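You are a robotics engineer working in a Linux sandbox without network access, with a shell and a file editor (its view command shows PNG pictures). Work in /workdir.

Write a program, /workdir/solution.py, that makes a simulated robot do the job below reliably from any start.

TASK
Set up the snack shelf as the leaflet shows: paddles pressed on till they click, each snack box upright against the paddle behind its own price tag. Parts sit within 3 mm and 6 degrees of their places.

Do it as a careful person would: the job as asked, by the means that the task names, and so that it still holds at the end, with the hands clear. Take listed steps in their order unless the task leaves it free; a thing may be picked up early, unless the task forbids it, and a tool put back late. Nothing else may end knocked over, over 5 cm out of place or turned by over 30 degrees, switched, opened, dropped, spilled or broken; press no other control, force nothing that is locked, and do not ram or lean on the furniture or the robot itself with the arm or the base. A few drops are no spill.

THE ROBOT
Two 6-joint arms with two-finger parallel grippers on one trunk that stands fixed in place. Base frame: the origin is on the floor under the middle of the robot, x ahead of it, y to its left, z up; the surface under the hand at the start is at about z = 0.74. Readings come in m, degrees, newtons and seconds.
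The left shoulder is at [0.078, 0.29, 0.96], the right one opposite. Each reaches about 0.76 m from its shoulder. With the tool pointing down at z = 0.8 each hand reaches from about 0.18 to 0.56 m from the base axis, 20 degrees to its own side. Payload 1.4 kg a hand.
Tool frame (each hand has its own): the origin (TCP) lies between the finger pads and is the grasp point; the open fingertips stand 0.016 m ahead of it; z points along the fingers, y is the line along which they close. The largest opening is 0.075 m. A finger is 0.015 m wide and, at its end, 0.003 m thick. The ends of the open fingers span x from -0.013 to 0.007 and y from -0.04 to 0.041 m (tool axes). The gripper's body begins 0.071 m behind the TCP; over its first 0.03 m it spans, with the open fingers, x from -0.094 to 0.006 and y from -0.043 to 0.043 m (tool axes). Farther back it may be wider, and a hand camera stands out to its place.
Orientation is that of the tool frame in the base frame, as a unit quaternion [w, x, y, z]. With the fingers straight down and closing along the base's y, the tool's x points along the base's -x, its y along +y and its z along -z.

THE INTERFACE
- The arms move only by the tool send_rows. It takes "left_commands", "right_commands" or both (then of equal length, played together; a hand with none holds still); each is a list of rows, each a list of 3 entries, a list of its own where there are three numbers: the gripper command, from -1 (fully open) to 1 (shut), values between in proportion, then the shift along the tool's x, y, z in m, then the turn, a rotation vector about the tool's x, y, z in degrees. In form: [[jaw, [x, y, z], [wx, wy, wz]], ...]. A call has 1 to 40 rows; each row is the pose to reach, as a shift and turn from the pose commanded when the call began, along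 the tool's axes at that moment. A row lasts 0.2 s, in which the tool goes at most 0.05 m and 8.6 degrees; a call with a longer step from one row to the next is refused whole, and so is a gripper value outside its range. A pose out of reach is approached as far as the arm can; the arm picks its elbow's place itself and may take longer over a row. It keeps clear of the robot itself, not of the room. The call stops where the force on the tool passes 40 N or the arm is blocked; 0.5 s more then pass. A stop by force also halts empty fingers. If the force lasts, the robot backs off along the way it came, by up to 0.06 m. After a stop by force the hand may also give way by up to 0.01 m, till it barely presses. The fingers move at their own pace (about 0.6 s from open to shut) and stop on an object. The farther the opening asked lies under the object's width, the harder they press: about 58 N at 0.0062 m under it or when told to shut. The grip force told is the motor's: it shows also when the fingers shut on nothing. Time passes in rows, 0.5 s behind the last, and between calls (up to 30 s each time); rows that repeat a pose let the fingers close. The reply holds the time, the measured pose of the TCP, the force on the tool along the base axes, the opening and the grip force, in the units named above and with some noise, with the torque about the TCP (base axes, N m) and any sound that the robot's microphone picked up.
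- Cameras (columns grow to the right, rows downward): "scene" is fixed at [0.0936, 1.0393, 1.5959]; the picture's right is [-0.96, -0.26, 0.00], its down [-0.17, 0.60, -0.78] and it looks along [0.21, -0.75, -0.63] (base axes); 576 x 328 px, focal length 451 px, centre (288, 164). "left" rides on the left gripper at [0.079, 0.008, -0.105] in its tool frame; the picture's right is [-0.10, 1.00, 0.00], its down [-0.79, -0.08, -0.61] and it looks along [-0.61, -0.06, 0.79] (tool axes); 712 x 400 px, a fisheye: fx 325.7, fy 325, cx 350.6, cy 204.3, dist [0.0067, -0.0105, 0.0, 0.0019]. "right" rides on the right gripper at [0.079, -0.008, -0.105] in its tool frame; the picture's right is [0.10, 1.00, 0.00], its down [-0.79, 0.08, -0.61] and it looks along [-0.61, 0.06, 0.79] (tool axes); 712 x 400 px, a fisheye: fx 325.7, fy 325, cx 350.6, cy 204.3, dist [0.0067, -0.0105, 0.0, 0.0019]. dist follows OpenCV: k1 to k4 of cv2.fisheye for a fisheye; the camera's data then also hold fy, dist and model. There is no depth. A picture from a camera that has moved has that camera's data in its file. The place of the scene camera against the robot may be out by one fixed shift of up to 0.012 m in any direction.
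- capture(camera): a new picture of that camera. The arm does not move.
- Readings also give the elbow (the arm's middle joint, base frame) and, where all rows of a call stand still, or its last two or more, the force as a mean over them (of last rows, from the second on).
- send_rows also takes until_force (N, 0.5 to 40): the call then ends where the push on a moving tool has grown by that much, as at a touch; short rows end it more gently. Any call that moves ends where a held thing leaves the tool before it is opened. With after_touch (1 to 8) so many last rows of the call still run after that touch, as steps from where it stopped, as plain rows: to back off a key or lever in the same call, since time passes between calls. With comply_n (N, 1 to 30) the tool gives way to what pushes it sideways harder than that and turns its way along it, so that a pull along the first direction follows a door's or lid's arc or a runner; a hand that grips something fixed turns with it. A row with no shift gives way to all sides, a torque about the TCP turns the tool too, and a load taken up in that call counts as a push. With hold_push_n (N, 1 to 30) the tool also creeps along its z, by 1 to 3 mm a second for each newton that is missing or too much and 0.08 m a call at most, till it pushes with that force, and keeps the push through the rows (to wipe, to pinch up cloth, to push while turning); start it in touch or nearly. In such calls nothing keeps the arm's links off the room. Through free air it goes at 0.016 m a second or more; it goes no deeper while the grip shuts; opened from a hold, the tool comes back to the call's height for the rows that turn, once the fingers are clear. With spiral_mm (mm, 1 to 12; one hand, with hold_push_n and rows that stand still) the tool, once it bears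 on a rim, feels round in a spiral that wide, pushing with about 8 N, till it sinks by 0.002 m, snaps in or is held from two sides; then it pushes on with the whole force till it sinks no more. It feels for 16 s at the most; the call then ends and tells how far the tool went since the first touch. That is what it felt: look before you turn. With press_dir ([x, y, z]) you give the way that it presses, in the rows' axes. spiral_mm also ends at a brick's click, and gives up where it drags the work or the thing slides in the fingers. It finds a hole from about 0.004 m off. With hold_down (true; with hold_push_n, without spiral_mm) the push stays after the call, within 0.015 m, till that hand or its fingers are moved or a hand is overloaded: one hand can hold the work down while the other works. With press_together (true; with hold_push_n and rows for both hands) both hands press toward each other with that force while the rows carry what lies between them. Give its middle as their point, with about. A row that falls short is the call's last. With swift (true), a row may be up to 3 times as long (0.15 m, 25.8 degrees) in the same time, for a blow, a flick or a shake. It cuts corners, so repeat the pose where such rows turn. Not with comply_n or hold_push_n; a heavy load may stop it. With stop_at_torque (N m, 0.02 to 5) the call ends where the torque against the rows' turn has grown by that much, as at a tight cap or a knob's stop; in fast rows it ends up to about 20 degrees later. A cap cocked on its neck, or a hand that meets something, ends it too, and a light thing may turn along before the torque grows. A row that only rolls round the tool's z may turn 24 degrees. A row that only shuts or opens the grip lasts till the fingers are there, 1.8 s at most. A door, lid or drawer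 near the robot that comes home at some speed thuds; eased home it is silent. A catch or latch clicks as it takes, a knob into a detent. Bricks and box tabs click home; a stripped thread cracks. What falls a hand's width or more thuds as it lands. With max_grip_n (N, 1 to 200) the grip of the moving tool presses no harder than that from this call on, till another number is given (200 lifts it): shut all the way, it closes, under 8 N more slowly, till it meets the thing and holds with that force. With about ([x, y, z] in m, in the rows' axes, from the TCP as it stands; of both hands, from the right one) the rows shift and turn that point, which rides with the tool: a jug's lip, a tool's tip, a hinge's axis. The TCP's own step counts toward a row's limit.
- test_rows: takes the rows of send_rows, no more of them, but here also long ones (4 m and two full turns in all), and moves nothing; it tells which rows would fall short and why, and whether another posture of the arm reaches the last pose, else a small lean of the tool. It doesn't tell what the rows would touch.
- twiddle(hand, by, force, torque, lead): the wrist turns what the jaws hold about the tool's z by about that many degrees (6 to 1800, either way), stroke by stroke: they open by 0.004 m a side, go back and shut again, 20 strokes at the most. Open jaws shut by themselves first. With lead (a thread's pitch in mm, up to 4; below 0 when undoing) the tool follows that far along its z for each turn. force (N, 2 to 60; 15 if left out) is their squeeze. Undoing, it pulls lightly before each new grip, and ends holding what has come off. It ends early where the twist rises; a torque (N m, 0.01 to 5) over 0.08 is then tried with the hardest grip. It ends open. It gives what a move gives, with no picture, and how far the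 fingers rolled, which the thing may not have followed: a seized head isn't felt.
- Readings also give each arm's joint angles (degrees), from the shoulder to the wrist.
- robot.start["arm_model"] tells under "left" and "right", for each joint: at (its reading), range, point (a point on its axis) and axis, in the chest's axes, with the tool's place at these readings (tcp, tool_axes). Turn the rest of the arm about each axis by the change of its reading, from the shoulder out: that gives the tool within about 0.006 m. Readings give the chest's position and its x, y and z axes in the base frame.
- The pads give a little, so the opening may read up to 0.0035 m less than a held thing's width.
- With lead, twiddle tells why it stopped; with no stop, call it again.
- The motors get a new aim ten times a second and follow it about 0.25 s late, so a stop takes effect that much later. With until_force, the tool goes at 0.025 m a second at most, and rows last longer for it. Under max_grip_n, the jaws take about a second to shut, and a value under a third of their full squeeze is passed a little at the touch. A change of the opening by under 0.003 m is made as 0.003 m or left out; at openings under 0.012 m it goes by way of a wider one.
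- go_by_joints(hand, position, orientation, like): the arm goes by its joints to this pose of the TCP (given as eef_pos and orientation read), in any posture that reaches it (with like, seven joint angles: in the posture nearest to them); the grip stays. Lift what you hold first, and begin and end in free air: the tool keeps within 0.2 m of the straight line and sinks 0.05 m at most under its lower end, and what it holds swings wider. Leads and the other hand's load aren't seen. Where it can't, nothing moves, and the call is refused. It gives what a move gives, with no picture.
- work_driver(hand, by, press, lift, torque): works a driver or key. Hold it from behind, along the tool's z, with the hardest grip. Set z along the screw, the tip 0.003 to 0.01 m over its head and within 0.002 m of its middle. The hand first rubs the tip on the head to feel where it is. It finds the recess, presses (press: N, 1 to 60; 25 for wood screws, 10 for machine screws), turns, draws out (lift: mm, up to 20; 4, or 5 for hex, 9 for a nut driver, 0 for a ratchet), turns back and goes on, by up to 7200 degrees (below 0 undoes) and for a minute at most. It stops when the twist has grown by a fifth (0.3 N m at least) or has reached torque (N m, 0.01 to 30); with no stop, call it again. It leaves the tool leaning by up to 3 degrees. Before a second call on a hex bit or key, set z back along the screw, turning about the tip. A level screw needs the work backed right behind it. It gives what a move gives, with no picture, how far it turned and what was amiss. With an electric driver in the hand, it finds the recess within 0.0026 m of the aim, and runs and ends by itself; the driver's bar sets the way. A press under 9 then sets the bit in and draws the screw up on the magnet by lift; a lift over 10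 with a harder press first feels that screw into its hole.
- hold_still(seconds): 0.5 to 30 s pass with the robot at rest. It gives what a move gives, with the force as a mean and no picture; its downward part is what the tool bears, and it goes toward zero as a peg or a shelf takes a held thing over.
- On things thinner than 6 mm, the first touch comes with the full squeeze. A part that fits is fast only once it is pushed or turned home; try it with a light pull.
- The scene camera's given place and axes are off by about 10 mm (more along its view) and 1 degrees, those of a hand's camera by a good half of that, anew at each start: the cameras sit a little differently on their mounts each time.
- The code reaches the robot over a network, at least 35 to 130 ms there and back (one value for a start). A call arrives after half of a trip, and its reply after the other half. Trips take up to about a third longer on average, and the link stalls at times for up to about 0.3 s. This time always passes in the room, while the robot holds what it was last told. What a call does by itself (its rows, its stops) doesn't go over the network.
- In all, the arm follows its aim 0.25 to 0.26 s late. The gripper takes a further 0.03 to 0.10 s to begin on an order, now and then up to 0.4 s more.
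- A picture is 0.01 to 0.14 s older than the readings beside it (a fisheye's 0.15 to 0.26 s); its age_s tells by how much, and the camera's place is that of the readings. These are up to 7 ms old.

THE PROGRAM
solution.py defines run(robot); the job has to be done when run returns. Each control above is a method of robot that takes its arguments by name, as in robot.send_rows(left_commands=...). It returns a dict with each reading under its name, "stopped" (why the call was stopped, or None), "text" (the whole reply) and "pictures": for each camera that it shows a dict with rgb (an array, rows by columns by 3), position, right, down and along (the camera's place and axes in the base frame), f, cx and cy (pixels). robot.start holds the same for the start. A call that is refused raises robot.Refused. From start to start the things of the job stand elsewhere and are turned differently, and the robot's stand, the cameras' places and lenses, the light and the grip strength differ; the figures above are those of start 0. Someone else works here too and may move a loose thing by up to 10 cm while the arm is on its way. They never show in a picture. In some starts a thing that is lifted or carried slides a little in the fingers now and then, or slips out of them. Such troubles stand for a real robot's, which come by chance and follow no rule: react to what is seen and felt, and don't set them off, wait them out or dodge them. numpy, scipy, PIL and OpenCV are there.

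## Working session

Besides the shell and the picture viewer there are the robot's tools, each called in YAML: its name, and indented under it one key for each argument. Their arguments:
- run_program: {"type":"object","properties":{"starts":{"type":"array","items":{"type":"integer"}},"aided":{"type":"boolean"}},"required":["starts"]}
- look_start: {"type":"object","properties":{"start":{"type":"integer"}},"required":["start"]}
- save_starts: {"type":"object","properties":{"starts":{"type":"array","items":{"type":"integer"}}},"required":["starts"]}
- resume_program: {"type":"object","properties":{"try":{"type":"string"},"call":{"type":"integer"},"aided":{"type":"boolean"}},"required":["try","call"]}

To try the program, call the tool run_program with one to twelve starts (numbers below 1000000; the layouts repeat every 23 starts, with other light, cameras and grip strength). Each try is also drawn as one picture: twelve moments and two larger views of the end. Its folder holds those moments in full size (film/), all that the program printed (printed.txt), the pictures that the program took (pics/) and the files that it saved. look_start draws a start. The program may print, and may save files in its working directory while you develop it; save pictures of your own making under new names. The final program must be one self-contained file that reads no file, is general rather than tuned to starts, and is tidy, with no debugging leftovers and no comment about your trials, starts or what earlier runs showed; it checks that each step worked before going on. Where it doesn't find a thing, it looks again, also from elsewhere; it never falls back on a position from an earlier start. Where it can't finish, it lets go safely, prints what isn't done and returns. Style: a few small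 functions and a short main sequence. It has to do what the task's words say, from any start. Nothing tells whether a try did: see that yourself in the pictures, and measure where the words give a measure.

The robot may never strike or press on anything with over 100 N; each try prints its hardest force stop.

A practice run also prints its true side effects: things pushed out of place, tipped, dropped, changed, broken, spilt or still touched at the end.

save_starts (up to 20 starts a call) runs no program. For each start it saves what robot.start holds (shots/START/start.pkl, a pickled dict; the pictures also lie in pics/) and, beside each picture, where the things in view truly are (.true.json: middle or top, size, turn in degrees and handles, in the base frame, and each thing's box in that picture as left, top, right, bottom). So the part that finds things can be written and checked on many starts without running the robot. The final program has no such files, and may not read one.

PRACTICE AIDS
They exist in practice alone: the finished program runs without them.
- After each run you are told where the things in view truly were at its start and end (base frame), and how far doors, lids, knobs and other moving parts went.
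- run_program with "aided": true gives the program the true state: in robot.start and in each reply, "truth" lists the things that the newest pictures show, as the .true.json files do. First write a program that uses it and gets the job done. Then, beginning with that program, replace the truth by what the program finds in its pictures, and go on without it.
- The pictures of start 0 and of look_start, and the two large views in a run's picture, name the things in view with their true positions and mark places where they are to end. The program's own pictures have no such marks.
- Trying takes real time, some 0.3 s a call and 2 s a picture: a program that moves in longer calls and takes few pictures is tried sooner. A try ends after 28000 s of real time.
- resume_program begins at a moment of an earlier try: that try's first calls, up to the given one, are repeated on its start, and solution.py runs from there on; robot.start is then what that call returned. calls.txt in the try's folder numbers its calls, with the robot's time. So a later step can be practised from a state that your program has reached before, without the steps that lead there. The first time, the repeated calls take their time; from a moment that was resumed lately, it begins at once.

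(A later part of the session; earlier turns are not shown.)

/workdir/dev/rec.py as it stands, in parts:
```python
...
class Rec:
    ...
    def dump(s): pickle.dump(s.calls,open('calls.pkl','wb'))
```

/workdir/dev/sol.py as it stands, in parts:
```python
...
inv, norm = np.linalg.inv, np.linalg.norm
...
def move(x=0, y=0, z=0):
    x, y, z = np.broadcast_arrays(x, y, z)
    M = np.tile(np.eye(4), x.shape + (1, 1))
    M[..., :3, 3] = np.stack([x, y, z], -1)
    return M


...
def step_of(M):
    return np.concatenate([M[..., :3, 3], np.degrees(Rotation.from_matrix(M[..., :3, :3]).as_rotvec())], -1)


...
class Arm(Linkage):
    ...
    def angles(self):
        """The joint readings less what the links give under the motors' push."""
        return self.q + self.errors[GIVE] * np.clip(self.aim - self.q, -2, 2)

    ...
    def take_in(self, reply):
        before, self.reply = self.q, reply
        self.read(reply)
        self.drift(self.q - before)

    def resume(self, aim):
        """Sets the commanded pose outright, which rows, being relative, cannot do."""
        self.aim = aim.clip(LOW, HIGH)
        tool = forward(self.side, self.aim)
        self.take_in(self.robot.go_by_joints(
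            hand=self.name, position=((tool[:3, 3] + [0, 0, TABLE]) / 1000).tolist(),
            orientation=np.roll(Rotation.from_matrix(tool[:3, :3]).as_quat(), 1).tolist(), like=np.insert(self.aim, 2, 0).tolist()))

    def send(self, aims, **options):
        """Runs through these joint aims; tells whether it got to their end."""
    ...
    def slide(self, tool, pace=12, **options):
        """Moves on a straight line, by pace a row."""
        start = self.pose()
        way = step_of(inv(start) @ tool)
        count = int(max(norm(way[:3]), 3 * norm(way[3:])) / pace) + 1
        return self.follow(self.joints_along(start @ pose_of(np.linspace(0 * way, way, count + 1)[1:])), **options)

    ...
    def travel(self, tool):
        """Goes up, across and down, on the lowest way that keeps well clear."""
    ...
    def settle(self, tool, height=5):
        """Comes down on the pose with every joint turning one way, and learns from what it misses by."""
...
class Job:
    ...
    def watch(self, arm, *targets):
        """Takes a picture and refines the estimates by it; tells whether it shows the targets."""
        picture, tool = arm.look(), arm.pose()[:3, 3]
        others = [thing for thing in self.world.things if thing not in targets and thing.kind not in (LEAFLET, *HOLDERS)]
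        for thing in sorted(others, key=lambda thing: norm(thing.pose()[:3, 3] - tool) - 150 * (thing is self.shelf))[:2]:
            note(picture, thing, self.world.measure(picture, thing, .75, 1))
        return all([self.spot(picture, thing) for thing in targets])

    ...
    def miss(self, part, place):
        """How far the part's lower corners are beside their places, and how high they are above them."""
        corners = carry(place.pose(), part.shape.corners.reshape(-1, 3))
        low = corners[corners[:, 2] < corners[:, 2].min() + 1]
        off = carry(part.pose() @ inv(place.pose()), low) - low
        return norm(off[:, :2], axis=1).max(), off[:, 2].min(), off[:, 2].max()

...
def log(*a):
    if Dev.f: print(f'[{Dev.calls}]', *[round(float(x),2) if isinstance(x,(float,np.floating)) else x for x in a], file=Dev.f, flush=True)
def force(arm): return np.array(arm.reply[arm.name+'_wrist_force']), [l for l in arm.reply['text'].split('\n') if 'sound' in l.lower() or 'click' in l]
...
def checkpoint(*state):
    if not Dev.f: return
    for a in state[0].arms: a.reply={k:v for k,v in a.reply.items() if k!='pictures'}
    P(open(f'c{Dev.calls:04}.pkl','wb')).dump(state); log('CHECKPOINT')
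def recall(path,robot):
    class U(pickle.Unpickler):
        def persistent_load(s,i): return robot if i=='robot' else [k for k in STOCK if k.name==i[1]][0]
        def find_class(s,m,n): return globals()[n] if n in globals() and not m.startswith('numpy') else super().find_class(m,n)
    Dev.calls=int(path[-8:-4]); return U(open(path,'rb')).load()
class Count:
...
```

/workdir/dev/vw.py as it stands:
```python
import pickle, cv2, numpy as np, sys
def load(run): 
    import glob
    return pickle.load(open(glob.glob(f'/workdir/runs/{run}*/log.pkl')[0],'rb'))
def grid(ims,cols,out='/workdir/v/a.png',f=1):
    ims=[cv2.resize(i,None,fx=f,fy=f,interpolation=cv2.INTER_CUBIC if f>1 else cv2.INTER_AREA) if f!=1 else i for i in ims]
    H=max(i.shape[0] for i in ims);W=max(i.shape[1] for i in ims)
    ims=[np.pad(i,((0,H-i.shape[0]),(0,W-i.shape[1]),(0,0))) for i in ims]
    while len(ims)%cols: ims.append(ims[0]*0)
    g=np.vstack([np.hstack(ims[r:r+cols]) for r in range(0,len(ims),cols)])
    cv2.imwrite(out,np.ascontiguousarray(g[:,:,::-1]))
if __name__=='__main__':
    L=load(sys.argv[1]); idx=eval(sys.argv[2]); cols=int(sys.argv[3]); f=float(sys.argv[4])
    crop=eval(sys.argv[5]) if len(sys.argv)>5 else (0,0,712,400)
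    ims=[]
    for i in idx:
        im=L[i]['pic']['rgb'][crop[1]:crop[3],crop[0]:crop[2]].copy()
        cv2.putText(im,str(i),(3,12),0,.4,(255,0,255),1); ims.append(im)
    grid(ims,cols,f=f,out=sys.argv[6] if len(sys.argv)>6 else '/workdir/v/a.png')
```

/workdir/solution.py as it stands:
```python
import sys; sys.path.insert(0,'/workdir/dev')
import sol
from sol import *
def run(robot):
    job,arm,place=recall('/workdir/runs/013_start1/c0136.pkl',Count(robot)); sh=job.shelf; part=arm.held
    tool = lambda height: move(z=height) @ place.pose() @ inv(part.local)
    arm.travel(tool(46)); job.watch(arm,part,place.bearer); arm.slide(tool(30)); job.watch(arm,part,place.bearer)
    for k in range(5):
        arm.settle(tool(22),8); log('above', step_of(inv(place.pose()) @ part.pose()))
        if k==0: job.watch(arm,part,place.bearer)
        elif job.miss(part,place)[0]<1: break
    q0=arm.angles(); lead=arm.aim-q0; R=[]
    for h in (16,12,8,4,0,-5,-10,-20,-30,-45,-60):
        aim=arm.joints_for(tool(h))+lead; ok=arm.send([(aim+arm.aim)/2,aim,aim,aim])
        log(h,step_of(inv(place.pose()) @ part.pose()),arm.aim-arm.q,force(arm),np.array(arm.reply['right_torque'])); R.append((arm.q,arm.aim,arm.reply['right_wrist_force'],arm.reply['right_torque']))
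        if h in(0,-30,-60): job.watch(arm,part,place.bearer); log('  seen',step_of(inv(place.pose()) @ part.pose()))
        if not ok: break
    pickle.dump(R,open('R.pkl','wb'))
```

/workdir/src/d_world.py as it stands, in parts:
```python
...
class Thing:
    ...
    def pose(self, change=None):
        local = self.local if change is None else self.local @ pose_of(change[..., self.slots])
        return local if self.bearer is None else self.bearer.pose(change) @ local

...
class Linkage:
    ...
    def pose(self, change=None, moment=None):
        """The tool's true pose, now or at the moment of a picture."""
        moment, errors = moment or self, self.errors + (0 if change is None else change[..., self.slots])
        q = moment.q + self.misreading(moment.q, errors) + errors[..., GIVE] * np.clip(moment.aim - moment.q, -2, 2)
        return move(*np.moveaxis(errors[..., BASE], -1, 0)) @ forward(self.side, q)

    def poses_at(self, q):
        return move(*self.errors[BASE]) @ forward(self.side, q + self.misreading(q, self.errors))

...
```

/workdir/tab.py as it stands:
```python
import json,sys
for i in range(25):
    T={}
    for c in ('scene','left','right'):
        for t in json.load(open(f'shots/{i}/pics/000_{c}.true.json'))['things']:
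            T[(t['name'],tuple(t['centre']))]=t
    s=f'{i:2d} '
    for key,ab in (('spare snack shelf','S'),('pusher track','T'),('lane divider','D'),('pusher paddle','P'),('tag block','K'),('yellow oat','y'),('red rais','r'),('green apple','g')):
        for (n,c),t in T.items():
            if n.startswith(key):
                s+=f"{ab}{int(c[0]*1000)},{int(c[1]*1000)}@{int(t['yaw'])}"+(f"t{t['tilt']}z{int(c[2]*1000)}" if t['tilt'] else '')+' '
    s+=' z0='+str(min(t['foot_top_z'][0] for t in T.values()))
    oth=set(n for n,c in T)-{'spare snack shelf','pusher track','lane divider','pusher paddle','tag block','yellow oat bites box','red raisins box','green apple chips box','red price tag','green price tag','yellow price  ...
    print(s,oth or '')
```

```bash
cd /workdir; cat src/h_job.py dev/tail.py dev/build.py dev/x2.py dev/x3.py dev/off.py dev/ov.py; cat lg
```

```text
# ---------------------------------------------------------------- handling the parts

STOCK = {SHELF: 1, LEAFLET: 1, **dict.fromkeys(BOXES, 1), TRACK: 3, BLOCK: 1, **dict.fromkeys(TAGS, 1), DIVIDER: 2, RACK: 1, PADDLE: 3}
# Tool poses from which the left hand looks over its half of the table: x, y, z, heading, lean. The right mirrors them.
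PARKED = (230, 450, 235, 0, 0)
VIEWS = [(265, 470, 220, 0, 0), (265, 260, 220, 0, 0), (290, 50, 220, -10, 0), (400, 20, 225, -10, 10), (490, 70, 240, -15, 22),
         (420, 240, 220, -50, 8), (390, 270, 220, 10, 6), (510, 280, 240, 0, 20), (490, 480, 240, 10, 20), (390, 500, 220, 10, 6)]
IN_HAND = np.array([1, .15, 1, .3, 1.5, .3])


class Job:
    def __init__(self, robot):
        self.world = World()
        self.arms = [Arm(robot, self.world, name) for name in SIDE]
        self.stock = {kind: [Thing(self.world, kind) for _ in range(count)] for kind, count in STOCK.items()}
        self.shelf = self.stock[SHELF][0]

    def go_to_view(self, arm, view):
        x, y, z, heading, lean = view
        arm.travel(tool_at((x, y * arm.side, z), heading * arm.side, lean))

    def look_round(self, arm, views):
        pictures = []
        for view in views:
            self.go_to_view(arm, view)
            pictures.append(arm.look())
        self.go_to_view(arm, PARKED)
        return pictures

    def survey(self):
        """Calibrates the arms and cameras on the shelf, and finds all things."""
        world = self.world
        for arm in self.arms:
            arm.resume(arm.q)
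            self.go_to_view(arm, PARKED)
        sets = [self.look_round(arm, VIEWS) for arm in self.arms]
        for pictures in sets:
            calibrate_camera(world, pictures)
        pictures = sets[0] + sets[1]
        for picture in pictures:
            picture.forget()
        if any(find(world, [self.shelf], some) for some in sets):
            left = Chart(pictures).best_pictures(self.shelf)
            for least in .85, .75, .6:
                left = [picture for picture in left if picture.arm.drift(30) or not world.measure(picture, self.shelf, least, 4).good]
            self.take_stock(pictures)

    def take_stock(self, pictures):
        for _ in range(2):
            for things in self.stock.values():
                missing = [thing for thing in things if thing not in self.world.things]
                if missing:
                    find(self.world, missing, pictures)
        show_stock(self, pictures)

    def spot(self, picture, thing):
        """Measures a thing that may have shifted a little."""
        world, free = self.world, IN_HAND if thing.bearer in self.arms else ON_TABLE
        thing.loosen(free * (.05 if thing.bearer in world.things else .3))
        fit = world.fit(picture, thing)
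        if fit.support < .85:
            state = world.state()
            thing.loosen(free * 4 + .5)
            wide = world.fit(picture, thing, 3)
            if wide.support > fit.support + .08:
                fit = wide
            else:
                world.restore(state)
        if fit.support > .55:
            world.learn(picture, thing, fit)
        note(picture, thing, fit)
        return fit.support > .55

    def watch(self, arm, *targets):
        """Takes a picture and refines the estimates by it; tells whether it shows the targets."""
        picture, tool = arm.look(), arm.pose()[:3, 3]
        others = [thing for thing in self.world.things if thing not in targets and thing.kind not in (LEAFLET, *HOLDERS)]
        for thing in sorted(others, key=lambda thing: norm(thing.pose()[:3, 3] - tool) - 150 * (thing is self.shelf))[:2]:
            note(picture, thing, self.world.measure(picture, thing, .75, 1))
        return all([self.spot(picture, thing) for thing in targets])

    def take(self, arm, part, grip):
        """Grips the part and lifts it; tells whether it is in the hand."""
        kind = part.kind
        tool = lambda height: move(z=height) @ part.pose() @ kind.grips[grip]
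        depth = carry(part.pose(), part.shape.corners)[..., 2].max() - tool(0)[2, 3] + 16
        arm.opening, arm.squeeze = kind.openings[grip], 200
        arm.travel(tool(depth + 35))
        if not self.watch(arm, part):
            return False
        for _ in range(3):
            arm.settle(tool(depth + 5))
            if not self.watch(arm, part):
                return False
            miss = step_of(inv(tool(depth + 5)) @ arm.pose())
            log('hover miss', miss)
            if abs(miss[1]) < 1.5 and norm(miss) < 4:
                break
        arm.slide(tool(0), 8)
        off = step_of(inv(arm.pose()) @ tool(0))
        arm.set_fingers(0, kind.force)
        log('grip', off, arm.gap, arm.reply[arm.name + '_gripper_force'])
        if not -4.5 < arm.gap - kind.widths[grip] < 2.5:
            arm.set_fingers(kind.openings[grip])
            arm.lift(depth + 35)
            return False
        arm.held = part
        part.put(arm, pose_of(off * [1, 0, 1, 0, 1, 0]) @ inv(kind.grips[grip]), IN_HAND * 1.5 + .3)
        arm.lift(25, 5)
        return self.watch(arm, part)

    def miss(self, part, place):
        """How far the part's lower corners are beside their places, and how high they are above them."""
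        corners = carry(place.pose(), part.shape.corners.reshape(-1, 3))
        low = corners[corners[:, 2] < corners[:, 2].min() + 1]
        off = carry(part.pose() @ inv(place.pose()), low) - low
        return norm(off[:, :2], axis=1).max(), off[:, 2].min(), off[:, 2].max()

    def lower(self, arm, place):
        """Brings the held part down into its place; tells whether it got there."""
        part = arm.held
        tool = lambda height: move(z=height) @ place.pose() @ inv(part.local)
        targets = [part] + [place.bearer] * (place.bearer is not None)
        arm.travel(tool(place.depth + 30))
        self.watch(arm, *targets)
        for attempt in range(6):
            for close in range(4):
                arm.settle(tool(place.depth + 3))
                if close == 0 and attempt % 3 == 0:
                    self.watch(arm, *targets)
                log('above', step_of(inv(place.pose()) @ part.pose()), np.array(self.miss(part, place)))
                if self.miss(part, place)[0] < (1 if place.depth else 2.5):
                    break
            arm.slide(tool(place.depth - 4), 2)
            log('plunge', step_of(inv(place.pose()) @ part.pose()), np.array(self.miss(part, place)), force(arm))
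            self.watch(arm, *targets)
            log('  seen', step_of(inv(place.pose()) @ part.pose()), np.array(self.miss(part, place)))
            if self.miss(part, place)[2] < max(place.depth - 2, 4):
                for over in (2, 6, 12, 18, 24)[:5 if place.push else 1]:
                    arm.slide(tool(-over), 3)
                    log('home', over, step_of(inv(place.pose()) @ part.pose()), force(arm))
                self.watch(arm, *targets)
                log('  seen', step_of(inv(place.pose()) @ part.pose()), np.array(self.miss(part, place)))
                return True
        return False

    def let_go(self, arm, place):
        part, arm.held = arm.held, None
        if place.depth:
            part.put(place.bearer, place.local, [.5, .5, .3, .4, .4, .5])
        else:
            off = step_of(inv(move(*place.pose()[:3, 3])) @ part.pose() @ inv(place.pose()) @ move(*place.pose()[:3, 3])) * ON_TABLE
            base = np.eye(4) if place.bearer is None else inv(place.bearer.pose())
            part.put(place.bearer, base @ move(*place.pose()[:3, 3]) @ pose_of(off) @ move(*-place.pose()[:3, 3]) @ place.pose(), ON_TABLE * 1.5 + .1)
        arm.relax()
        arm.set_fingers(min(75, arm.gap + 12))
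        arm.lift(carry(part.pose(), part.shape.corners)[..., 2].max() - arm.pose()[2, 3] + 35, 8)
        seen = self.watch(arm, part)
        log('released', step_of(inv(place.pose()) @ part.pose()), seen)
        return seen

    def install(self, parts, goal, stops=None):
        """Brings one of the parts to the goal; returns it, or None if that fails."""
        part = min(parts, key=lambda part: Planner(self.arms, part).plan(goal, stops)[0])
        for _ in range(4):
            cost, arm, grip, place = Planner(self.arms, part).plan(goal, stops)
            log('PLAN', part.kind.name, round(cost, 1), arm.name, part.kind.widths[grip], 'to', place.pose()[:3, 3])
            if cost == np.inf:
                return None
            for other in self.arms:
                if other is not arm:
                    self.go_to_view(other, PARKED)
            if not self.take(arm, part, grip):
                return None
            place = Planner(self.arms, part).plan(goal, stops)[3]
            checkpoint(self, arm, place)
            if not self.lower(arm, place):
                return None
            self.let_go(arm, place)
            if norm(place.pose()[:3, 3] - goal.pose()[:3, 3]) < 1:
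                return part


# ================================================================ DEV
import pickle, time, os
np.set_printoptions(precision=1, suppress=True, linewidth=190)
class Dev: calls=0; pic=None; fits=[]; n=0; obs=[]; f=None; truth=None
def log(*a):
    if Dev.f: print(f'[{Dev.calls}]', *[round(float(x),2) if isinstance(x,(float,np.floating)) else x for x in a], file=Dev.f, flush=True)
def force(arm): return np.array(arm.reply[arm.name+'_wrist_force']), [l for l in arm.reply['text'].split('\n') if 'sound' in l.lower() or 'click' in l]
def overlay(p,fits):
    im=cv2.resize(p.rgb,None,fx=2,fy=2,interpolation=cv2.INTER_CUBIC)
    for F in fits:
        if hasattr(F,'matched'):
            for u,m in zip(p.project(carry(F.pose,F.edge[0])),F.matched): cv2.circle(im,tuple(np.round((u+.5)*32-8).astype(int).tolist()),16,(0,255,0) if m else (255,0,0),-1,cv2.LINE_AA,4)
    return im
def note(p,t,F):
    if not Dev.f: return
    if p is not Dev.pic: Dev.pic,Dev.fits=p,[]
    Dev.fits.append(F); cv2.imwrite(f'o{Dev.calls:04}.jpg',overlay(p,Dev.fits)[:,:,::-1],[1,80])
    log('    fit',t.kind.name,f'{F.support:.2f} n{F.amount:.0f} s{F.surprise:.1f}')
    pickle.dump((Dev.calls,t.kind.name,t.bearer is p.arm,p.arm.name,p.gap,p.arm.mount(),p.arm.table_colour,p.focal,p.centre,p.dist,F.guess,F.doubt,F.others,F.pose,F.support),open('obs.pkl','ab'))
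def show_stock(job,pictures):
    if not Dev.f: return
    for k,ts in job.stock.items():
        for t in ts: log('STOCK',k.name,*((t.pose()[:3,3],round(yaw_of(t.pose())),np.array(t.note)*100) if t in job.world.things else ['MISSING']))
    for a in job.arms: log('ERR',a.errors[OFFSET],a.errors[SAG],a.errors[GIVE],a.errors[BASE],a.errors[MOUNT])
class P(pickle.Pickler):
    def persistent_id(s,o): return 'robot' if isinstance(o,Count) else ('kind',o.name) if isinstance(o,Kind) and o in STOCK else None
def checkpoint(*state):
    if not Dev.f: return
    for a in state[0].arms: a.reply={k:v for k,v in a.reply.items() if k!='pictures'}
    P(open(f'c{Dev.calls:04}.pkl','wb')).dump(state); log('CHECKPOINT')
def recall(path,robot):
    class U(pickle.Unpickler):
        def persistent_load(s,i): return robot if i=='robot' else [k for k in STOCK if k.name==i[1]][0]
        def find_class(s,m,n): return globals()[n] if n in globals() and not m.startswith('numpy') else super().find_class(m,n)
    Dev.calls=int(path[-8:-4]); return U(open(path,'rb')).load()
class Count:
    def __init__(s,r): s._r,s.start,s.Refused=r,r.start,r.Refused; Dev.f=open('log.txt','w')
    def __getattr__(s,n):
        def g(**k):
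            Dev.calls+=1; r=getattr(s._r,n)(**k); Dev.truth=r.get('truth') or Dev.truth
            t=[l for l in r['text'].split('\n') if not l.startswith(('left_','right_','time_s','chest','left joints allow','right joints allow')) and l.strip() and n!='capture']
            if t: log('      text',' / '.join(t)[:260])
            return r
        return g
import glob,sys,os
src=''.join(open(f).read() for f in sorted(glob.glob('/workdir/src/[a-z]_*.py')))+open('/workdir/dev/tail.py').read()
if not os.path.exists('/workdir/dev/sol.py') or open('/workdir/dev/sol.py').read()!=src: open('/workdir/dev/sol.py','w').write(src)
if __name__=='__main__': open('/workdir/solution.py','w').write("import sys; sys.path.insert(0,'/workdir/dev')\nimport sol\nfrom sol import *\n"+open(sys.argv[1]).read())
def run(robot):
    job,arm,place=recall('/workdir/runs/012_start1/c0112.pkl',Count(robot)); sh=job.shelf
    for a in job.arms: a.slack=SLACK.copy()
    t=arm.held; job.lower(arm,place); job.let_go(arm,place)
    job.install([t],Place(sh,move(90,5,12.5),8))
    tracks=sorted(job.stock[TRACK],key=lambda t:t.local[0,3]); paddles=list(job.stock[PADDLE]); done=[]
    for t in tracks:
        p=job.install(paddles,Place(t,move(0,61,13.5),16,25))
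        if not p: return
        paddles.remove(p)
def run(robot):
    job,arm,place=recall('/workdir/runs/013_start1/c0136.pkl',Count(robot)); sh=job.shelf; part=arm.held
    tool = lambda height: move(z=height) @ place.pose() @ inv(part.local)
    arm.travel(tool(46)); job.watch(arm,part,place.bearer); arm.slide(tool(30)); job.watch(arm,part,place.bearer)
    for k in range(5):
        arm.settle(tool(22),8); log('above', step_of(inv(place.pose()) @ part.pose()))
        if k==0: job.watch(arm,part,place.bearer)
        elif job.miss(part,place)[0]<1: break
    q0=arm.angles(); lead=arm.aim-q0; R=[]
    for h in (16,12,8,4,0,-5,-10,-20,-30,-45,-60):
        aim=arm.joints_for(tool(h))+lead; ok=arm.send([(aim+arm.aim)/2,aim,aim,aim])
        log(h,step_of(inv(place.pose()) @ part.pose()),arm.aim-arm.q,force(arm),np.array(arm.reply['right_torque'])); R.append((arm.q,arm.aim,arm.reply['right_wrist_force'],arm.reply['right_torque']))
        if h in(0,-30,-60): job.watch(arm,part,place.bearer); log('  seen',step_of(inv(place.pose()) @ part.pose()))
        if not ok: break
    pickle.dump(R,open('R.pkl','wb'))
"""offline helpers"""
import build
from sol import *
import sol, pickle, time, sv
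from vw import grid as sheet
np.set_printoptions(precision=1,suppress=True,linewidth=190)
LYING=move(0,37.5,13)@turn(0,90)
def truepose(t):
    M=move(t['centre'][0]*1e3,t['centre'][1]*1e3,round(t['foot_top_z'][0]*1e3-740))@turn(2,t['yaw'])
    return M@LYING if t['tilt']>45 and 'paddle' in t['name'] else M
def load(n):
    w=World(); st=pickle.load(open(f'/workdir/shots/{n}/start.pkl','rb')); arms={h:Linkage(w,h,st) for h in SIDE}; P=[]; tr={}
    for l in sv.pics(n):
        a=arms[l[1]]; a.q,a.aim,a.gap=l[3:6]
        for t in l[7]: tr[(t['name'],tuple(np.round(t['centre'],2)))]=t
        if l[2]=='survey': P.append(Picture(a,l[6]))
    return w,arms,P,[(t['name'],truepose(t)) for t in tr.values()]
def draw(p,fits,f=1.5,crop=None,g=1):
    im=cv2.resize((255*(p.rgb/255.)**g).astype(np.uint8),None,fx=f,fy=f,interpolation=cv2.INTER_CUBIC)
    for F in fits:
        if not hasattr(F,'matched'): continue
        for u,m in zip(p.project(carry(F.pose,F.edge[0])),F.matched): cv2.circle(im,tuple(np.round((u+.5)*f*16-8).astype(int).tolist()),12,(0,255,0) if m else (255,0,0),-1,cv2.LINE_AA,4)
    return im if crop is None else im[int(crop[1]*f):int(crop[3]*f),int(crop[0]*f):int(crop[2]*f)]
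KINDS={k.name:k for k in [SHELF,RACK,BLOCK,TRACK,PADDLE,DIVIDER]+TAGS+BOXES}
def kind(nm):
    if nm=='tag block': return nm
    for k in('track','paddle','divider','shelf'):
        if nm.endswith(k): return k
    for k in('tag','box'):
        if nm.endswith(k): return nm.split()[0]+' '+k
def start(n):
    w,arms,P,tr=load(n)
    for a in arms.values():
        ps=[p for p in P if p.arm is a]; a.q,a.aim=ps[-1].q,ps[-1].aim; calibrate_camera(w,ps)
    for p in P: p.forget()
    sh=Thing(w,SHELF); ok=find(w,[sh],P[:10])
    todo=Chart(P).best_pictures(sh)
    for least in (.85,.75,.6):
        for p in list(todo):
            p.arm.drift(30)
            if w.measure(p,sh,least,4).good: todo.remove(p)
    return w,arms,P,tr,sh
def fitdims(make,d,keys,obs,iters=4,prior=2.):
    """obs: (picture, guess, doubt, others)"""
    d=dict(d); d0=dict(d); poses=[o[1] for o in obs]
    for it in range(iters):
        S=make(d); Sd=[make({**d,k:d[k]+.02},like=S) for k in keys]; H=np.eye(len(keys))/prior**2; g=H@np.array([d0[k]-d[k] for k in keys]); sup=[]
        for p,guess,doubt,others in obs:
            F=Fit(p,S,guess,doubt,others)
            if F.support<.4: continue
            sup.append(F.support); px,nrm,_=p.lines(F.pose,*F.edge); sp=2 if it<iters-2 else 1; off,st=p.nearest_edges(px,nrm,F.colour,sp); eye=inv(F.pose)[:3,3]
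            J=np.array([((p.project(carry(F.pose,s.outline(eye)[0][F.seen]))-px)*nrm).sum(1)/.02 for s in Sd]).T; A=F.slopes(); w=F.weight*st/(1+(off/(.8*sp))**2)**2
            Pi=inv(doubt); so=step_of(inv(guess)@F.pose); AA=A.T@(A*w[:,None])+Pi; AJ=A.T@(J*w[:,None]); ga=A.T@(w*off)-Pi@so
            H+=J.T@(J*w[:,None])-AJ.T@np.linalg.solve(AA,AJ); g+=J.T@(w*off)-AJ.T@np.linalg.solve(AA,ga)
        for k,x in zip(keys,np.linalg.solve(H,g)): d[k]=round(float(d[k]+1.3*x),2)
    print({k:d[k] for k in keys},'sd',np.sqrt(np.diag(inv(H))).round(2).tolist(),len(sup),round(np.mean(sup),3),flush=True); return d
def obs_of(w,p,t,extra=np.zeros(6)):
    guess,sl=w.view(p,t); return p,guess,sl@w.doubt@sl.T+MODEL_ERROR+np.diag(extra)**2,w.solids(inv(p.camera()),t)
import sys,glob,cv2
from vw import grid
d=glob.glob(f'/workdir/runs/{sys.argv[1]}*')[0]; cols=int(sys.argv[3]); f=float(sys.argv[4]); c=eval(sys.argv[5]) if len(sys.argv)>5 else (0,0,712,400); ims=[]
for k in eval(sys.argv[2]):
    im=cv2.imread(f'{d}/o{k:04}.jpg')[2*c[1]:2*c[3],2*c[0]:2*c[2],::-1].copy(); cv2.putText(im,str(k),(5,30),0,1,(255,0,255),2); ims.append(im)
grid(ims,cols,f=f/2)
#!/bin/bash
# lg RUN [from] [to] [exclude]
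d=$(ls -d /workdir/runs/$1* | head -1)
awk -v a=${2:-0} -v b=${3:-99999} '{n=substr($1,2)+0; if(n>=a&&n<=b) print}' $d/log.txt | grep -v '^\[[0-9]*\]     [a-z]* *[a-z]* *\[' | grep -Ev "${4:-CHECKP}" | sed 's/array(//g; s/, \[\])//; s/  */ /g' | cut -c1-200
```

View /workdir/start0/pics/000_scene.png

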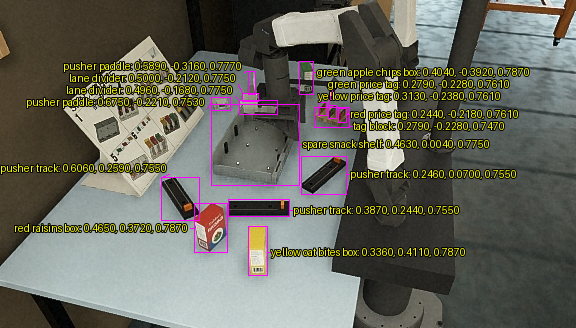

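```bash
cd /workdir; ./lg 014 0 999 "fit |settle|CHECKP" | head -50; python3 tab.py | head -30; cd dev; python3 ov.py 014 "[138,140,142,150,154,157]" 2 0.9 2>&1 | tail -1; ls /workdir/runs/014_start1
```

```text
[141] above [-0.2 -3. 18.1 -0.4 -0.4 0.4]
[143] above [ 0. -0.9 19. -0.1 -0.1 0.1]
[144] 16 [-1. -1. 18.5 -0.1 0.4 -0.2] [ 0.3 1.5 0.4 -1.3 1. 0.4] ([-4.5, -6.3, 1.8]) [-0.1 0.1 0.1]
[145] 12 [-0.5 -1.9 14.6 -0.3 0.2 -0.2] [ 0.3 1.5 0.5 -1.8 1.1 0.4] ([-2.7, -4.2, 2.1]) [-0.1 0.1 0.1]
[146] 8 [-0.3 -2.1 7.9 -0.4 0. -0.2] [ 0.3 1.1 0.8 -1.9 1. 0.4] ([-2.4, -3.8, 2.6]) [-0.1 0.1 0.1]
[147] 4 [-1.8 -1.3 9.5 -0.1 0.4 -0.2] [ 0.3 1.6 0.7 -1.9 1. 0.4] ([-1.2, -1.7, 2.6]) [-0.1 0.1 0.1]
[148] 0 [-2. -0.5 6.8 0.1 0.5 -0.3] [ 0.3 1.6 0.8 -1.7 0.9 0.4] ([-1.1, -1.6, 3.3]) [-0.1 0.1 0.1]
[149] seen [-0.7 0.7 5.8 0. 0.3 -0.6]
[150] -5 [-0.6 0.6 2.3 0.8 0.4 -1.2] [ 0.2 1.2 1.2 -1.6 -0.1 0.3] ([2.5, 4.4, 3.5]) [-0.1 0.1 0.1]
[151] -10 [-0.3 0.8 2.4 1. 0.4 -1.4] [ 0.1 1.8 1. -1.9 -0.3 0.3] ([2. , 3.5, 3.9]) [-0.1 0.2 0. ]
[152] -20 [ 0.4 1.1 2.1 1.4 0.1 -1.7] [ 0.1 2.8 0.9 -2.5 -0.8 0.5] ([-1.3, -0.9, 6.7]) [-0.1 0.3 0. ]
[153] -30 [ 0.7 1.1 1.7 2.5 -0.5 -2.4] [-0.2 3.5 0.8 -2.4 -2.1 1. ] ([-6.5, -5.6, 8.1]) [-0.1 0.4 0. ]
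[154] seen [-0.7 1.3 2.3 2.5 -0.3 -2.2]
[155] -45 [-2. 2.6 1.5 4. -0.9 -2.5] [-0.5 4.7 0.5 -1.6 -3.4 1.9] ([-14.7, -12.9, 12.1]) [-0.1 0.6 0.2]
[156] -60 [-3.6 4. 1.6 5.5 -1.3 -3.2] [-0.9 5.7 0.6 -1.3 -5.2 3. ] ([-15.1, -12.5, 15.3]) [-0.1 0.5 0.4]
[157] seen [ 9.7 6.2 2. 5.9 -1.4 -3.5]
 0 S463,4@-90 T387,244@104 T246,70@154 T606,259@48 D496,-168@-85 D500,-212@-85 P675,-221@33t90z753 P589,-316@-72 P409,-291@-98 K279,-228@-106 y336,411@-74 r465,372@-108 g404,-392@-63  z0=0.74 
 1 S520,57@-89 T312,310@159 T540,285@-105 T597,404@-104 D485,-143@-76 D495,-186@-76 P670,-322@-59 P467,-309@-102 P533,-304@-85 K366,-275@-74 y447,505@-98 r554,520@153 g331,-382@-155  z0=0.74 
 2 S495,-3@-90 T346,206@84 T578,316@-2 T255,366@-172 D372,-193@-75 D383,-236@-75 P700,-305@-104 P609,-283@-74 P447,-422@-110t90z753 K405,-315@-90 y450,317@-81 r421,416@-55 g270,-388@-68  z0=0.74 
 3 S529,-57@-94 T331,62@-131 T641,200@-27 T521,210@3 D492,-234@-91 D491,-278@-91 P669,-333@-83 P535,-344@-97 P543,-454@-84 K345,-354@-53 y439,408@-69 r449,304@-106 g460,-436@-115  z0=0.74 
 4 S490,-90@-87 T483,136@-67 T642,-99@175 T297,214@176 D517,-278@-88 D518,-322@-88 P743,-378@-61 P537,-385@-66 P504,-499@-64 K399,-417@-82 y490,246@88 r631,208@-122 g389,-511@9  z0=0.74 
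 5 S418,-92@-172 T234,196@137 T643,325@13 T603,149@139 D492,-236@-88 D493,-280@-88 P655,-312@-103 P536,-398@-67 P449,-448@-88 K325,-340@-95 y459,265@131 r469,424@82 g352,-427@-89  z0=0.74 
 6 S518,-10@-86 T335,-59@164 T289,193@-55 T508,220@-127 D488,-236@-118 D467,-275@-118 P699,-398@-57 P602,-318@-77 P590,-494@-117 K440,-374@-81 y363,383@-79 r498,348@-178 g429,-472@-111  z0=0.74 
 7 S461,107@-96 T347,353@112 T581,358@82 T565,481@101 D508,-87@-77 D518,-130@-77 P676,-269@137t90z753 P589,-224@-73 P543,-360@143t90z753 K474,-224@-84 y357,539@-82 r527,568@-5 g341,-278@-123  z0=0.74 
 8 S471,-111@-95 T278,-102@174 T502,119@75 T435,218@-74 D520,-299@-84 D525,-343@-84 P660,-442@-68t90z753 P551,-420@-59 P494,-446@-88 K351,-371@-80 y428,352@-118 r517,341@-107 g452,-527@-159  z0=0.74 
 9 S493,-131@5 T318,46@-88 T581,242@-172 T311,209@7 D457,-279@-101 D448,-322@-101 P637,-305@37t90z753 P541,-402@1t90z753 P529,-505@-109 K448,-406@-95 y448,293@-80 r507,328@-90 g428,-542@-60  z0=0.74 
10 S425,123@-92 T399,372@120 T289,624@67 T219,344@176 D497,-52@-86 D501,-96@-86 P685,-188@177t90z753 P552,-214@-100 P449,-309@-130 K378,-201@-105 y341,498@-93 r424,481@173 g363,-323@-67  z0=0.74 
11 S462,-104@173 T584,65@86 T356,178@13 T724,248@111 D597,-252@-91 D597,-296@-91 P641,-453@-111 P561,-420@-62 P420,-528@-92 K336,-378@-79 y435,306@22 r507,328@-90 g483,-397@-78  z0=0.74 
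12 S508,-134@14 T573,89@-85 T557,186@-106 T459,418@76 D458,-298@-87 D461,-342@-87 P637,-388@14t90z753 P483,-430@-105 P522,-505@-77 y412,276@-83 r483,299@8 g421,-524@41  z0=0.74 {'divider rack'}
13 S494,-62@-84 T521,173@86 T332,21@170 T653,278@-175 D457,-256@-93 D455,-300@-93 P600,-322@-88 P596,-392@-92 P564,-473@-53 K455,-365@-90 y341,393@-54 r396,273@-97 g479,-493@-78  z0=0.74 
14 S493,94@-89 T424,316@118 T619,362@-29 T377,445@-80 D444,-89@-96 D439,-133@-96 P620,-172@-91 P566,-227@-72 P653,-287@-105 K445,-227@-90 y378,560@-56 r476,593@-23 g353,-320@-119  z0=0.74 
15 S524,43@-86 T545,244@-75 T327,144@12 T304,361@-79 D483,-150@-81 D490,-194@-81 P785,-196@-61 P660,-251@99t90z753 P628,-338@-62 K455,-265@-90 y405,491@-113 r614,432@-71 g371,-356@-42  z0=0.74 
16 S550,13@-74 T305,147@-15 T471,246@-76 T476,352@-94 D408,-190@-98 D402,-234@-98 P623,-348@-124 P553,-273@-111 P573,-434@-118 K449,-325@-93 y353,336@-96 r608,384@-91 g447,-465@56  z0=0.74 
17 S539,-48@-92 T519,142@85 T487,216@-90 T273,178@29 D451,-231@-82 D457,-274@-82 P640,-438@-130t90z753 P617,-347@-93 P454,-493@-89 K416,-361@-87 y527,292@-118 r643,389@94 g311,-430@60  z0=0.74 
18 S524,143@-71 T288,158@-171 T419,378@-121 T559,510@-11 D593,-58@-99 D587,-102@-99 P633,-207@88t90z753 P517,-196@-107 P549,-333@-94t90z753 K342,-141@-89 y313,492@-4 r467,519@-109 g385,-338@147  z0=0.74 
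19 S441,-41@-92 T587,-98@7 T264,-66@-157 T352,171@64 D350,-223@-96 D346,-267@-96 P613,-414@45t90z753 P566,-305@-126 P509,-456@-89 y465,281@-120 r549,306@-55 g394,-463@-80  z0=0.74 {'divider rack'}
20 S477,54@-100 T409,243@-91 T420,307@-93 T274,499@-32 D378,-142@-95 D374,-186@-95 P630,-263@-70 P571,-196@-87 P528,-380@-161t90z753 K415,-270@-84 y418,390@-115 r472,505@-63 g314,-295@-115  z0=0.74 
21 S477,5@-92 T491,203@-105 T259,212@159 T435,324@-95 D385,-190@-93 D382,-233@-93 P629,-326@117t90z753 P454,-306@-95 P503,-433@-135t90z753 y392,464@162 r573,415@-57 g339,-434@-134  z0=0.74 {'divider rack'}
22 S470,48@-89 T280,312@-2 T239,-18@-47 T295,540@-25 D519,-145@-86 D523,-189@-86 P594,-273@72t90z753 P498,-260@-108 P560,-379@-104 K402,-269@-95 y427,383@-78 r460,529@167 g420,-410@-66  z0=0.74 
23 S463,4@-90 T387,244@104 T246,70@154 T606,259@48 D496,-168@-85 D500,-212@-85 P675,-221@33t90z753 P589,-316@-72 P409,-291@-98 K278,-228@-106 y336,411@-74 r465,371@-108 g404,-392@-63  z0=0.74 
24 S520,57@-89 T312,310@159 T540,285@-105 T597,404@-104 D485,-143@-76 D495,-186@-76 P670,-322@-59 P467,-309@-102 P533,-304@-85 K366,-275@-74 y447,505@-98 r554,520@153 g331,-382@-155  z0=0.74 
TypeError: 'NoneType' object is not subscriptable
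R.pkl
calls.txt
film
film.png
log.txt
o0138.jpg
o0140.jpg
o0142.jpg
o0149.jpg
o0154.jpg
o0157.jpg
obs.pkl
pics
printed.txt
solution.py
```

```bash
cd /workdir/dev; python3 ov.py 014 "[142,149,154,157]" 2 1.4 "(150,60,560,330)"; cat /workdir/runs/014_start1/calls.txt | tail -5 | cut -c1-300; cat /workdir/runs/014_start1/printed.txt | tail
```

```text
153 252.2 s send_rows
154 252.3 s capture
155 254.1 s send_rows
156 255.5 s send_rows
157 255.6 s capture
```

View /workdir/v/a.png

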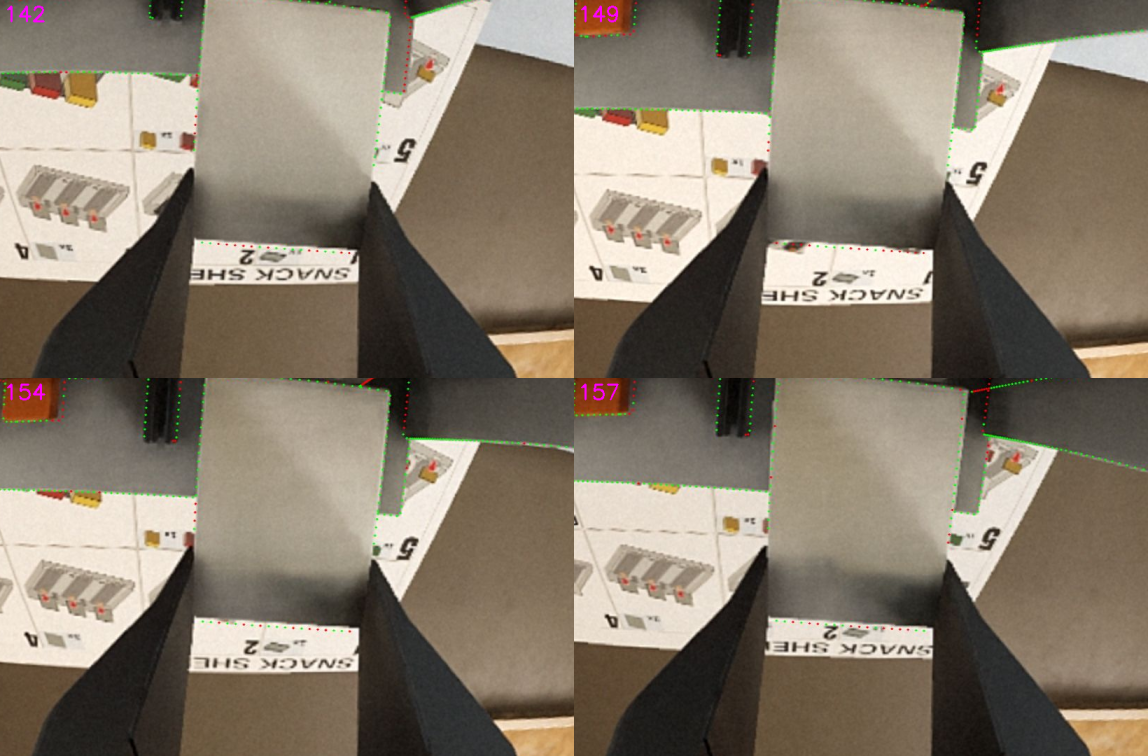

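```bash
cd /workdir/dev; cat > x4.py <<'E'
def run(robot):
    job,arm,place=recall('/workdir/runs/013_start1/c0136.pkl',Count(robot)); sh=job.shelf; part=arm.held
    tool = lambda height: move(z=height) @ place.pose() @ inv(part.local)
    arm.travel(tool(46)); job.watch(arm,part,place.bearer); arm.slide(tool(30)); job.watch(arm,part,place.bearer)
    for k in range(5):
        arm.settle(tool(22),8); log('above', step_of(inv(place.pose()) @ part.pose()))
        if k==0: job.watch(arm,part,place.bearer)
        elif job.miss(part,place)[0]<1: break
    arm.slide(tool(-5),3); job.watch(arm,part,place.bearer); R=[]
    def rep(h):
        log(h,step_of(inv(place.pose()) @ part.pose()),arm.aim-arm.q,force(arm),np.array(arm.reply['right_torque'])*10); R.append((arm.q,arm.aim,arm.reply['right_wrist_force'],arm.reply['right_torque']))
    rep(0); q0=arm.angles(); lead=arm.aim-q0
    p=inv(arm.pose())@part.pose(); J=np.array([((arm.poses_at(q0+np.eye(6)[i]*.01)@p)[2,3]-(arm.poses_at(q0)@p)[2,3])/.01 for i in range(6)])*180/np.pi/1000
    K=np.array([80,80,80,20,20,20]); per=np.degrees(-J/K); log('per',per*10)
    for F in (4,8,12,16,20,24,28,32):
        aim=q0+lead+per*F; ok=arm.send([(aim+arm.aim)/2,aim,aim,aim]); rep(F)
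        if F in (16,32): job.watch(arm,part,place.bearer); log('  seen',step_of(inv(place.pose()) @ part.pose()))
        if not ok: break
    aim=q0+lead; arm.send([(aim+arm.aim)/2,aim,aim,aim]); rep(0); job.watch(arm,part,place.bearer); log('  seen',step_of(inv(place.pose()) @ part.pose()))
    pickle.dump(R,open('R.pkl','wb'))
E
python3 build.py x4.py
```

```text
(no output)
```

resume_program:
  try: "013_start1"
  call: 136

```text
start 1: the program ran to its end; ended at 257 s after 18 calls; force stops 0; side effects: snack paddle1 is still touched; picture: runs/015_start1/film.png
truly, at the start (base frame, m): spare snack shelf middle [0.52, 0.057, 0.775], turned -89.0 degrees; lane divider middle [0.485, -0.143, 0.775], turned -76.0 degrees; lane divider middle [0.495, -0.186, 0.775], turned -76.0 degrees; pusher track middle [0.312, 0.31, 0.755], turned 159.0 degrees; yellow price tag middle [0.401, -0.265, 0.761], turned -74.0 degrees; yellow oat bites box middle [0.447, 0.505, 0.787], turned -98.0 degrees; pusher track middle [0.54, 0.285, 0.755], turned -105.0 degrees; red price tag middle [0.332, -0.285, 0.761], turned -74.0 degrees; red raisins box middle [0.554, 0.52, 0.787], turned 153.0 degrees; pusher track middle [0.597, 0.404, 0.755], turned -104.0 degrees; green price tag middle [0.366, -0.275, 0.761], turned -74.0 degrees; green apple chips box middle [0.331, -0.382, 0.787], turned -155.0 degrees; pusher paddle middle [0.67, -0.322, 0.777], turned -59.0 degrees; pusher paddle middle [0.467, -0.309, 0.777], turned -102.0 degrees; pusher paddle middle [0.533, -0.304, 0.777], turned -85.0 degrees; tag block middle [0.366, -0.275, 0.747], turned -74.0 degrees
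truly, at the end (base frame, m): spare snack shelf middle [0.52, 0.057, 0.775], turned -89.0 degrees; lane divider middle [0.485, -0.143, 0.775], turned -76.0 degrees; lane divider middle [0.495, -0.186, 0.775], turned -76.0 degrees; pusher track middle [0.295, 0.061, 0.755], turned -60.0 degrees; yellow price tag middle [0.401, -0.265, 0.761], turned -74.0 degrees; yellow oat bites box middle [0.447, 0.505, 0.787], turned -98.0 degrees; pusher track middle [0.524, 0.147, 0.767], turned -89.0 degrees; red price tag middle [0.332, -0.285, 0.761], turned -74.0 degrees; red raisins box middle [0.554, 0.52, 0.787], turned 153.0 degrees; pusher track middle [0.525, 0.057, 0.767], turned -89.0 degrees; green price tag middle [0.366, -0.275, 0.761], turned -74.0 degrees; green apple chips box middle [0.331, -0.382, 0.787], turned -155.0 degrees; pusher paddle middle [0.585, 0.149, 0.805], turned -91.0 degrees; pusher paddle middle [0.467, -0.309, 0.777], turned -102.0 degrees; pusher paddle middle [0.533, -0.304, 0.777], turned -85.0 degrees; snack shelf leaflet middle [0.763, 0.053, 0.873], turned -98.0 degrees
```

```bash
cd /workdir; ./lg 015 0 999 "fit |settle|CHECKP" | head -50
```

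```text
[141] above [-0.4 -2. 19.1 -0.2 0.1 0.3]
[143] above [ 0.6 -0.9 21.2 -0.2 -0.3 0.3]
[144] above [-0.8 -1.8 21.2 0. -0. 0. ]
[145] above [ 2.1 -0.8 18.4 -0.4 -0.5 -0.1]
[146] above [ 1.2 -0.8 17.6 -0.2 -0.3 -0.1]
[148] 0 [-0.8 -0.1 2.3 0.2 0.4 -0.1] [ 0.3 2.5 -0.2 -1.2 -1.2 0.6] ([-4.5, -4.8, 5.6]) [-1.4 0.9 0.3]
[148] per [-0. 4.8 3. 4.7 -1.8 -0. ]
[149] 4 [-2.1 0.3 2.8 0.9 0.4 -0.6] [ 0.1 4.1 1. 1.3 -2.7 0.7] ([-6.7, -8. , 9.1]) [-1.2 1.4 0.1]
[150] 8 [-1.7 0.4 1.9 1.5 0. -0.9] [-0. 5.8 1.9 3.9 -4.2 0.9] ([-8.3, -9.3, 13.5]) [-0.7 2.1 0.8]
[151] text stops so far: 1 / stopped in row 4 (right hand): the arm was blocked; the commanded pose is now the measured one
[151] STOP stopped in row 4 (right hand): the arm was blocked; the commanded pose is now the measured one
[152] text stops so far: 1
[152] 12 [-1.2 1.7 3.8 2.4 0. -2. ] [-0. -0.1 0.3 -0.1 -0.1 0. ] ([0.5, 1.1, 1. ]) [0.2 1.6 0.2]
[153] text stops so far: 1
[153] 0 [-1.4 1.9 3.4 2.3 0. -1.7] [-0.1 1.5 0.3 0.6 -4. 1. ] ([-1.4, -0.2, 3.7]) [-0.9 0.7 -1.1]
[154] seen [-0.9 1.4 2.7 2.3 -0.1 -1.8]
```

```bash
cd /workdir/dev; cat > x4.py <<'E'
def run(robot):
    job,arm,place=recall('/workdir/runs/013_start1/c0136.pkl',Count(robot)); sh=job.shelf; part=arm.held
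    tool = lambda height: move(z=height) @ place.pose() @ inv(part.local)
    arm.travel(tool(46)); job.watch(arm,part,place.bearer); arm.slide(tool(30)); job.watch(arm,part,place.bearer)
    for k in range(5):
        arm.settle(tool(22),8); log('above', step_of(inv(place.pose()) @ part.pose()))
        if k==0: job.watch(arm,part,place.bearer)
        elif job.miss(part,place)[0]<1: break
    arm.slide(tool(-5),3); job.watch(arm,part,place.bearer); checkpoint(job,arm,place)
    def rep(h):
        log(h,step_of(inv(place.pose()) @ part.pose()),arm.aim-arm.q,force(arm),np.array(arm.reply['right_torque'])*10)
    rep(0); aim=arm.aim
    for F in (10,20,30):
        down=(-arm.pose()[2,:3]).tolist()
        r=arm.robot.send_rows(right_commands=[[1,[0,0,0],[0,0,0]]]*25,hold_push_n=F,press_dir=down,comply_n=2); arm.take_in(r); rep(F); print(r['text'])
        arm.resume(aim); rep(0); job.watch(arm,part,place.bearer); log('  seen',step_of(inv(place.pose()) @ part.pose()))
E
python3 build.py x4.py
```

```text
(no output)
```

resume_program:
  try: "013_start1"
  call: 136

```text
start 1: the program ran to its end; ended at 270 s after 21 calls; force stops 0; side effects: snack paddle1 is still touched; picture: runs/016_start1/film.png
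truly, at the start (base frame, m): spare snack shelf middle [0.52, 0.057, 0.775], turned -89.0 degrees; lane divider middle [0.485, -0.143, 0.775], turned -76.0 degrees; lane divider middle [0.495, -0.186, 0.775], turned -76.0 degrees; pusher track middle [0.312, 0.31, 0.755], turned 159.0 degrees; yellow price tag middle [0.401, -0.265, 0.761], turned -74.0 degrees; yellow oat bites box middle [0.447, 0.505, 0.787], turned -98.0 degrees; pusher track middle [0.54, 0.285, 0.755], turned -105.0 degrees; red price tag middle [0.332, -0.285, 0.761], turned -74.0 degrees; red raisins box middle [0.554, 0.52, 0.787], turned 153.0 degrees; pusher track middle [0.597, 0.404, 0.755], turned -104.0 degrees; green price tag middle [0.366, -0.275, 0.761], turned -74.0 degrees; green apple chips box middle [0.331, -0.382, 0.787], turned -155.0 degrees; pusher paddle middle [0.67, -0.322, 0.777], turned -59.0 degrees; pusher paddle middle [0.467, -0.309, 0.777], turned -102.0 degrees; pusher paddle middle [0.533, -0.304, 0.777], turned -85.0 degrees; tag block middle [0.366, -0.275, 0.747], turned -74.0 degrees
truly, at the end (base frame, m): spare snack shelf middle [0.52, 0.057, 0.775], turned -89.0 degrees; lane divider middle [0.485, -0.143, 0.775], turned -76.0 degrees; lane divider middle [0.495, -0.186, 0.775], turned -76.0 degrees; pusher track middle [0.295, 0.061, 0.755], turned -60.0 degrees; yellow price tag middle [0.401, -0.265, 0.761], turned -74.0 degrees; yellow oat bites box middle [0.447, 0.505, 0.787], turned -98.0 degrees; pusher track middle [0.524, 0.147, 0.767], turned -89.0 degrees; red price tag middle [0.332, -0.285, 0.761], turned -74.0 degrees; red raisins box middle [0.554, 0.52, 0.787], turned 153.0 degrees; pusher track middle [0.525, 0.057, 0.767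], turned -89.0 degrees; green price tag middle [0.366, -0.275, 0.761], turned -74.0 degrees; green apple chips box middle [0.331, -0.382, 0.787], turned -155.0 degrees; pusher paddle middle [0.586, 0.148, 0.805], turned -92.0 degrees; pusher paddle middle [0.467, -0.309, 0.777], turned -102.0 degrees; pusher paddle middle [0.533, -0.304, 0.777], turned -85.0 degrees; snack shelf leaflet middle [0.763, 0.053, 0.873], turned -98.0 degrees
 [1.39, 1.25, 0.73]
left_torque: [0.03, 0.07, 0.07]
left_finger_gap: 0.0531
left_gripper_force: 0.1
left_joint angles: [-33.2, -0.6, 0.0, 105.5, 75.8, 89.9, -35.0]
left_elbow: [0.0738, 0.309, 1.2238]
right_eef_pos: [0.568, 0.1488, 0.827]
right_orientation: [0.568, 0.001, 0.822, -0.025]
right_wrist_force: [-10.0, -9.5, 12.9]
right_mean force: [-8.76, -8.11, 9.55]
right_torque: [-0.24, 0.4, 0.23]
right_finger_gap: 0.0531
right_gripper_force: 50.9
right_joint angles: [51.1, 77.3, 0.0, 38.2, 7.1, 139.0, 23.3]
right_elbow: [0.2337, -0.0839, 1.018]
right joints allow a turn about the tool's z of: [90.0, -20.0]
chest position: [-0.0003, -0.0002, 0.9598]
chest axes: [[1.0, 0.0, 0.0003], [0.0, 1.0, 0.0001], [-0.0003, -0.0001, 1.0]]
time_s: 261.7
left_eef_pos: [0.2388, 0.4466, 0.9789]
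left_orientation: [-0.004, 0.016, 1.0, -0.005]
left_wrist_force: [0.9, 1.1, 0.7]
left_mean force: [1.42, 1.12, 0.65]
left_torque: [0.01, 0.06, 0.08]
left_finger_gap: 0.0531
left_gripper_force: 0.0
left_joint angles: [-33.2, -0.6, 0.0, 105.6, 75.8, 89.8, -35.0]
left_elbow: [0.0738, 0.309, 1.2238]
right_eef_pos: [0.5696, 0.1474, 0.826]
right_orientation: [0.586, 0.019, 0.81, -0.019]
right_wrist_force: [-2.2, 2.3, 13.3]
right_mean force: [-8.16, -6.4, 12.82]
right_torque: [-0.36, 0.24, 0.07]
right_finger_gap: 0.0529
right_gripper_force: 50.1
right_joint angles: [51.3, 76.3, 0.0, 42.7, 0.5, 140.5, 23.1]
right_elbow: [0.2331, -0.0839, 1.0219]
right joints allow a turn about the tool's z of: [90.0, -40.0]
chest position: [-0.0004, -0.0003, 0.9598]
chest axes: [[1.0, 0.0, 0.0005], [0.0, 1.0, 0.0002], [-0.0005, -0.0002, 1.0]]
time_s: 268.6
left_eef_pos: [0.2388, 0.4465, 0.9789]
left_orientation: [-0.004, 0.016, 1.0, -0.005]
left_wrist_force: [0.2, 1.4, 0.7]
left_mean force: [1.24, 0.97, 0.55]
left_torque: [0.0, 0.07, 0.08]
left_finger_gap: 0.0531
left_gripper_force: 0.0
left_joint angles: [-33.2, -0.7, 0.0, 105.6, 75.8, 89.8, -35.0]
left_elbow: [0.0738, 0.309, 1.2238]
right_eef_pos: [0.57, 0.1481, 0.8259]
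right_orientation: [0.586, 0.018, 0.81, -0.023]
right_wrist_force: [-6.5, -2.4, 12.6]
right_mean force: [-7.23, -5.66, 11.46]
right_torque: [-0.31, -0.19, 0.05]
right_finger_gap: 0.0529
right_gripper_force: 51.3
right_joint angles: [51.4, 77.2, 0.0, 41.0, 1.6, 141.1, 23.0]
right_elbow: [0.2329, -0.0831, 1.0191]
right joints allow a turn about the tool's z of: [90.0, -30.0]
chest position: [-0.0004, -0.0002, 0.9598]
chest axes: [[1.0, 0.0, 0.0004], [0.0, 1.0, 0.0002], [-0.0004, -0.0002, 1.0]]
```

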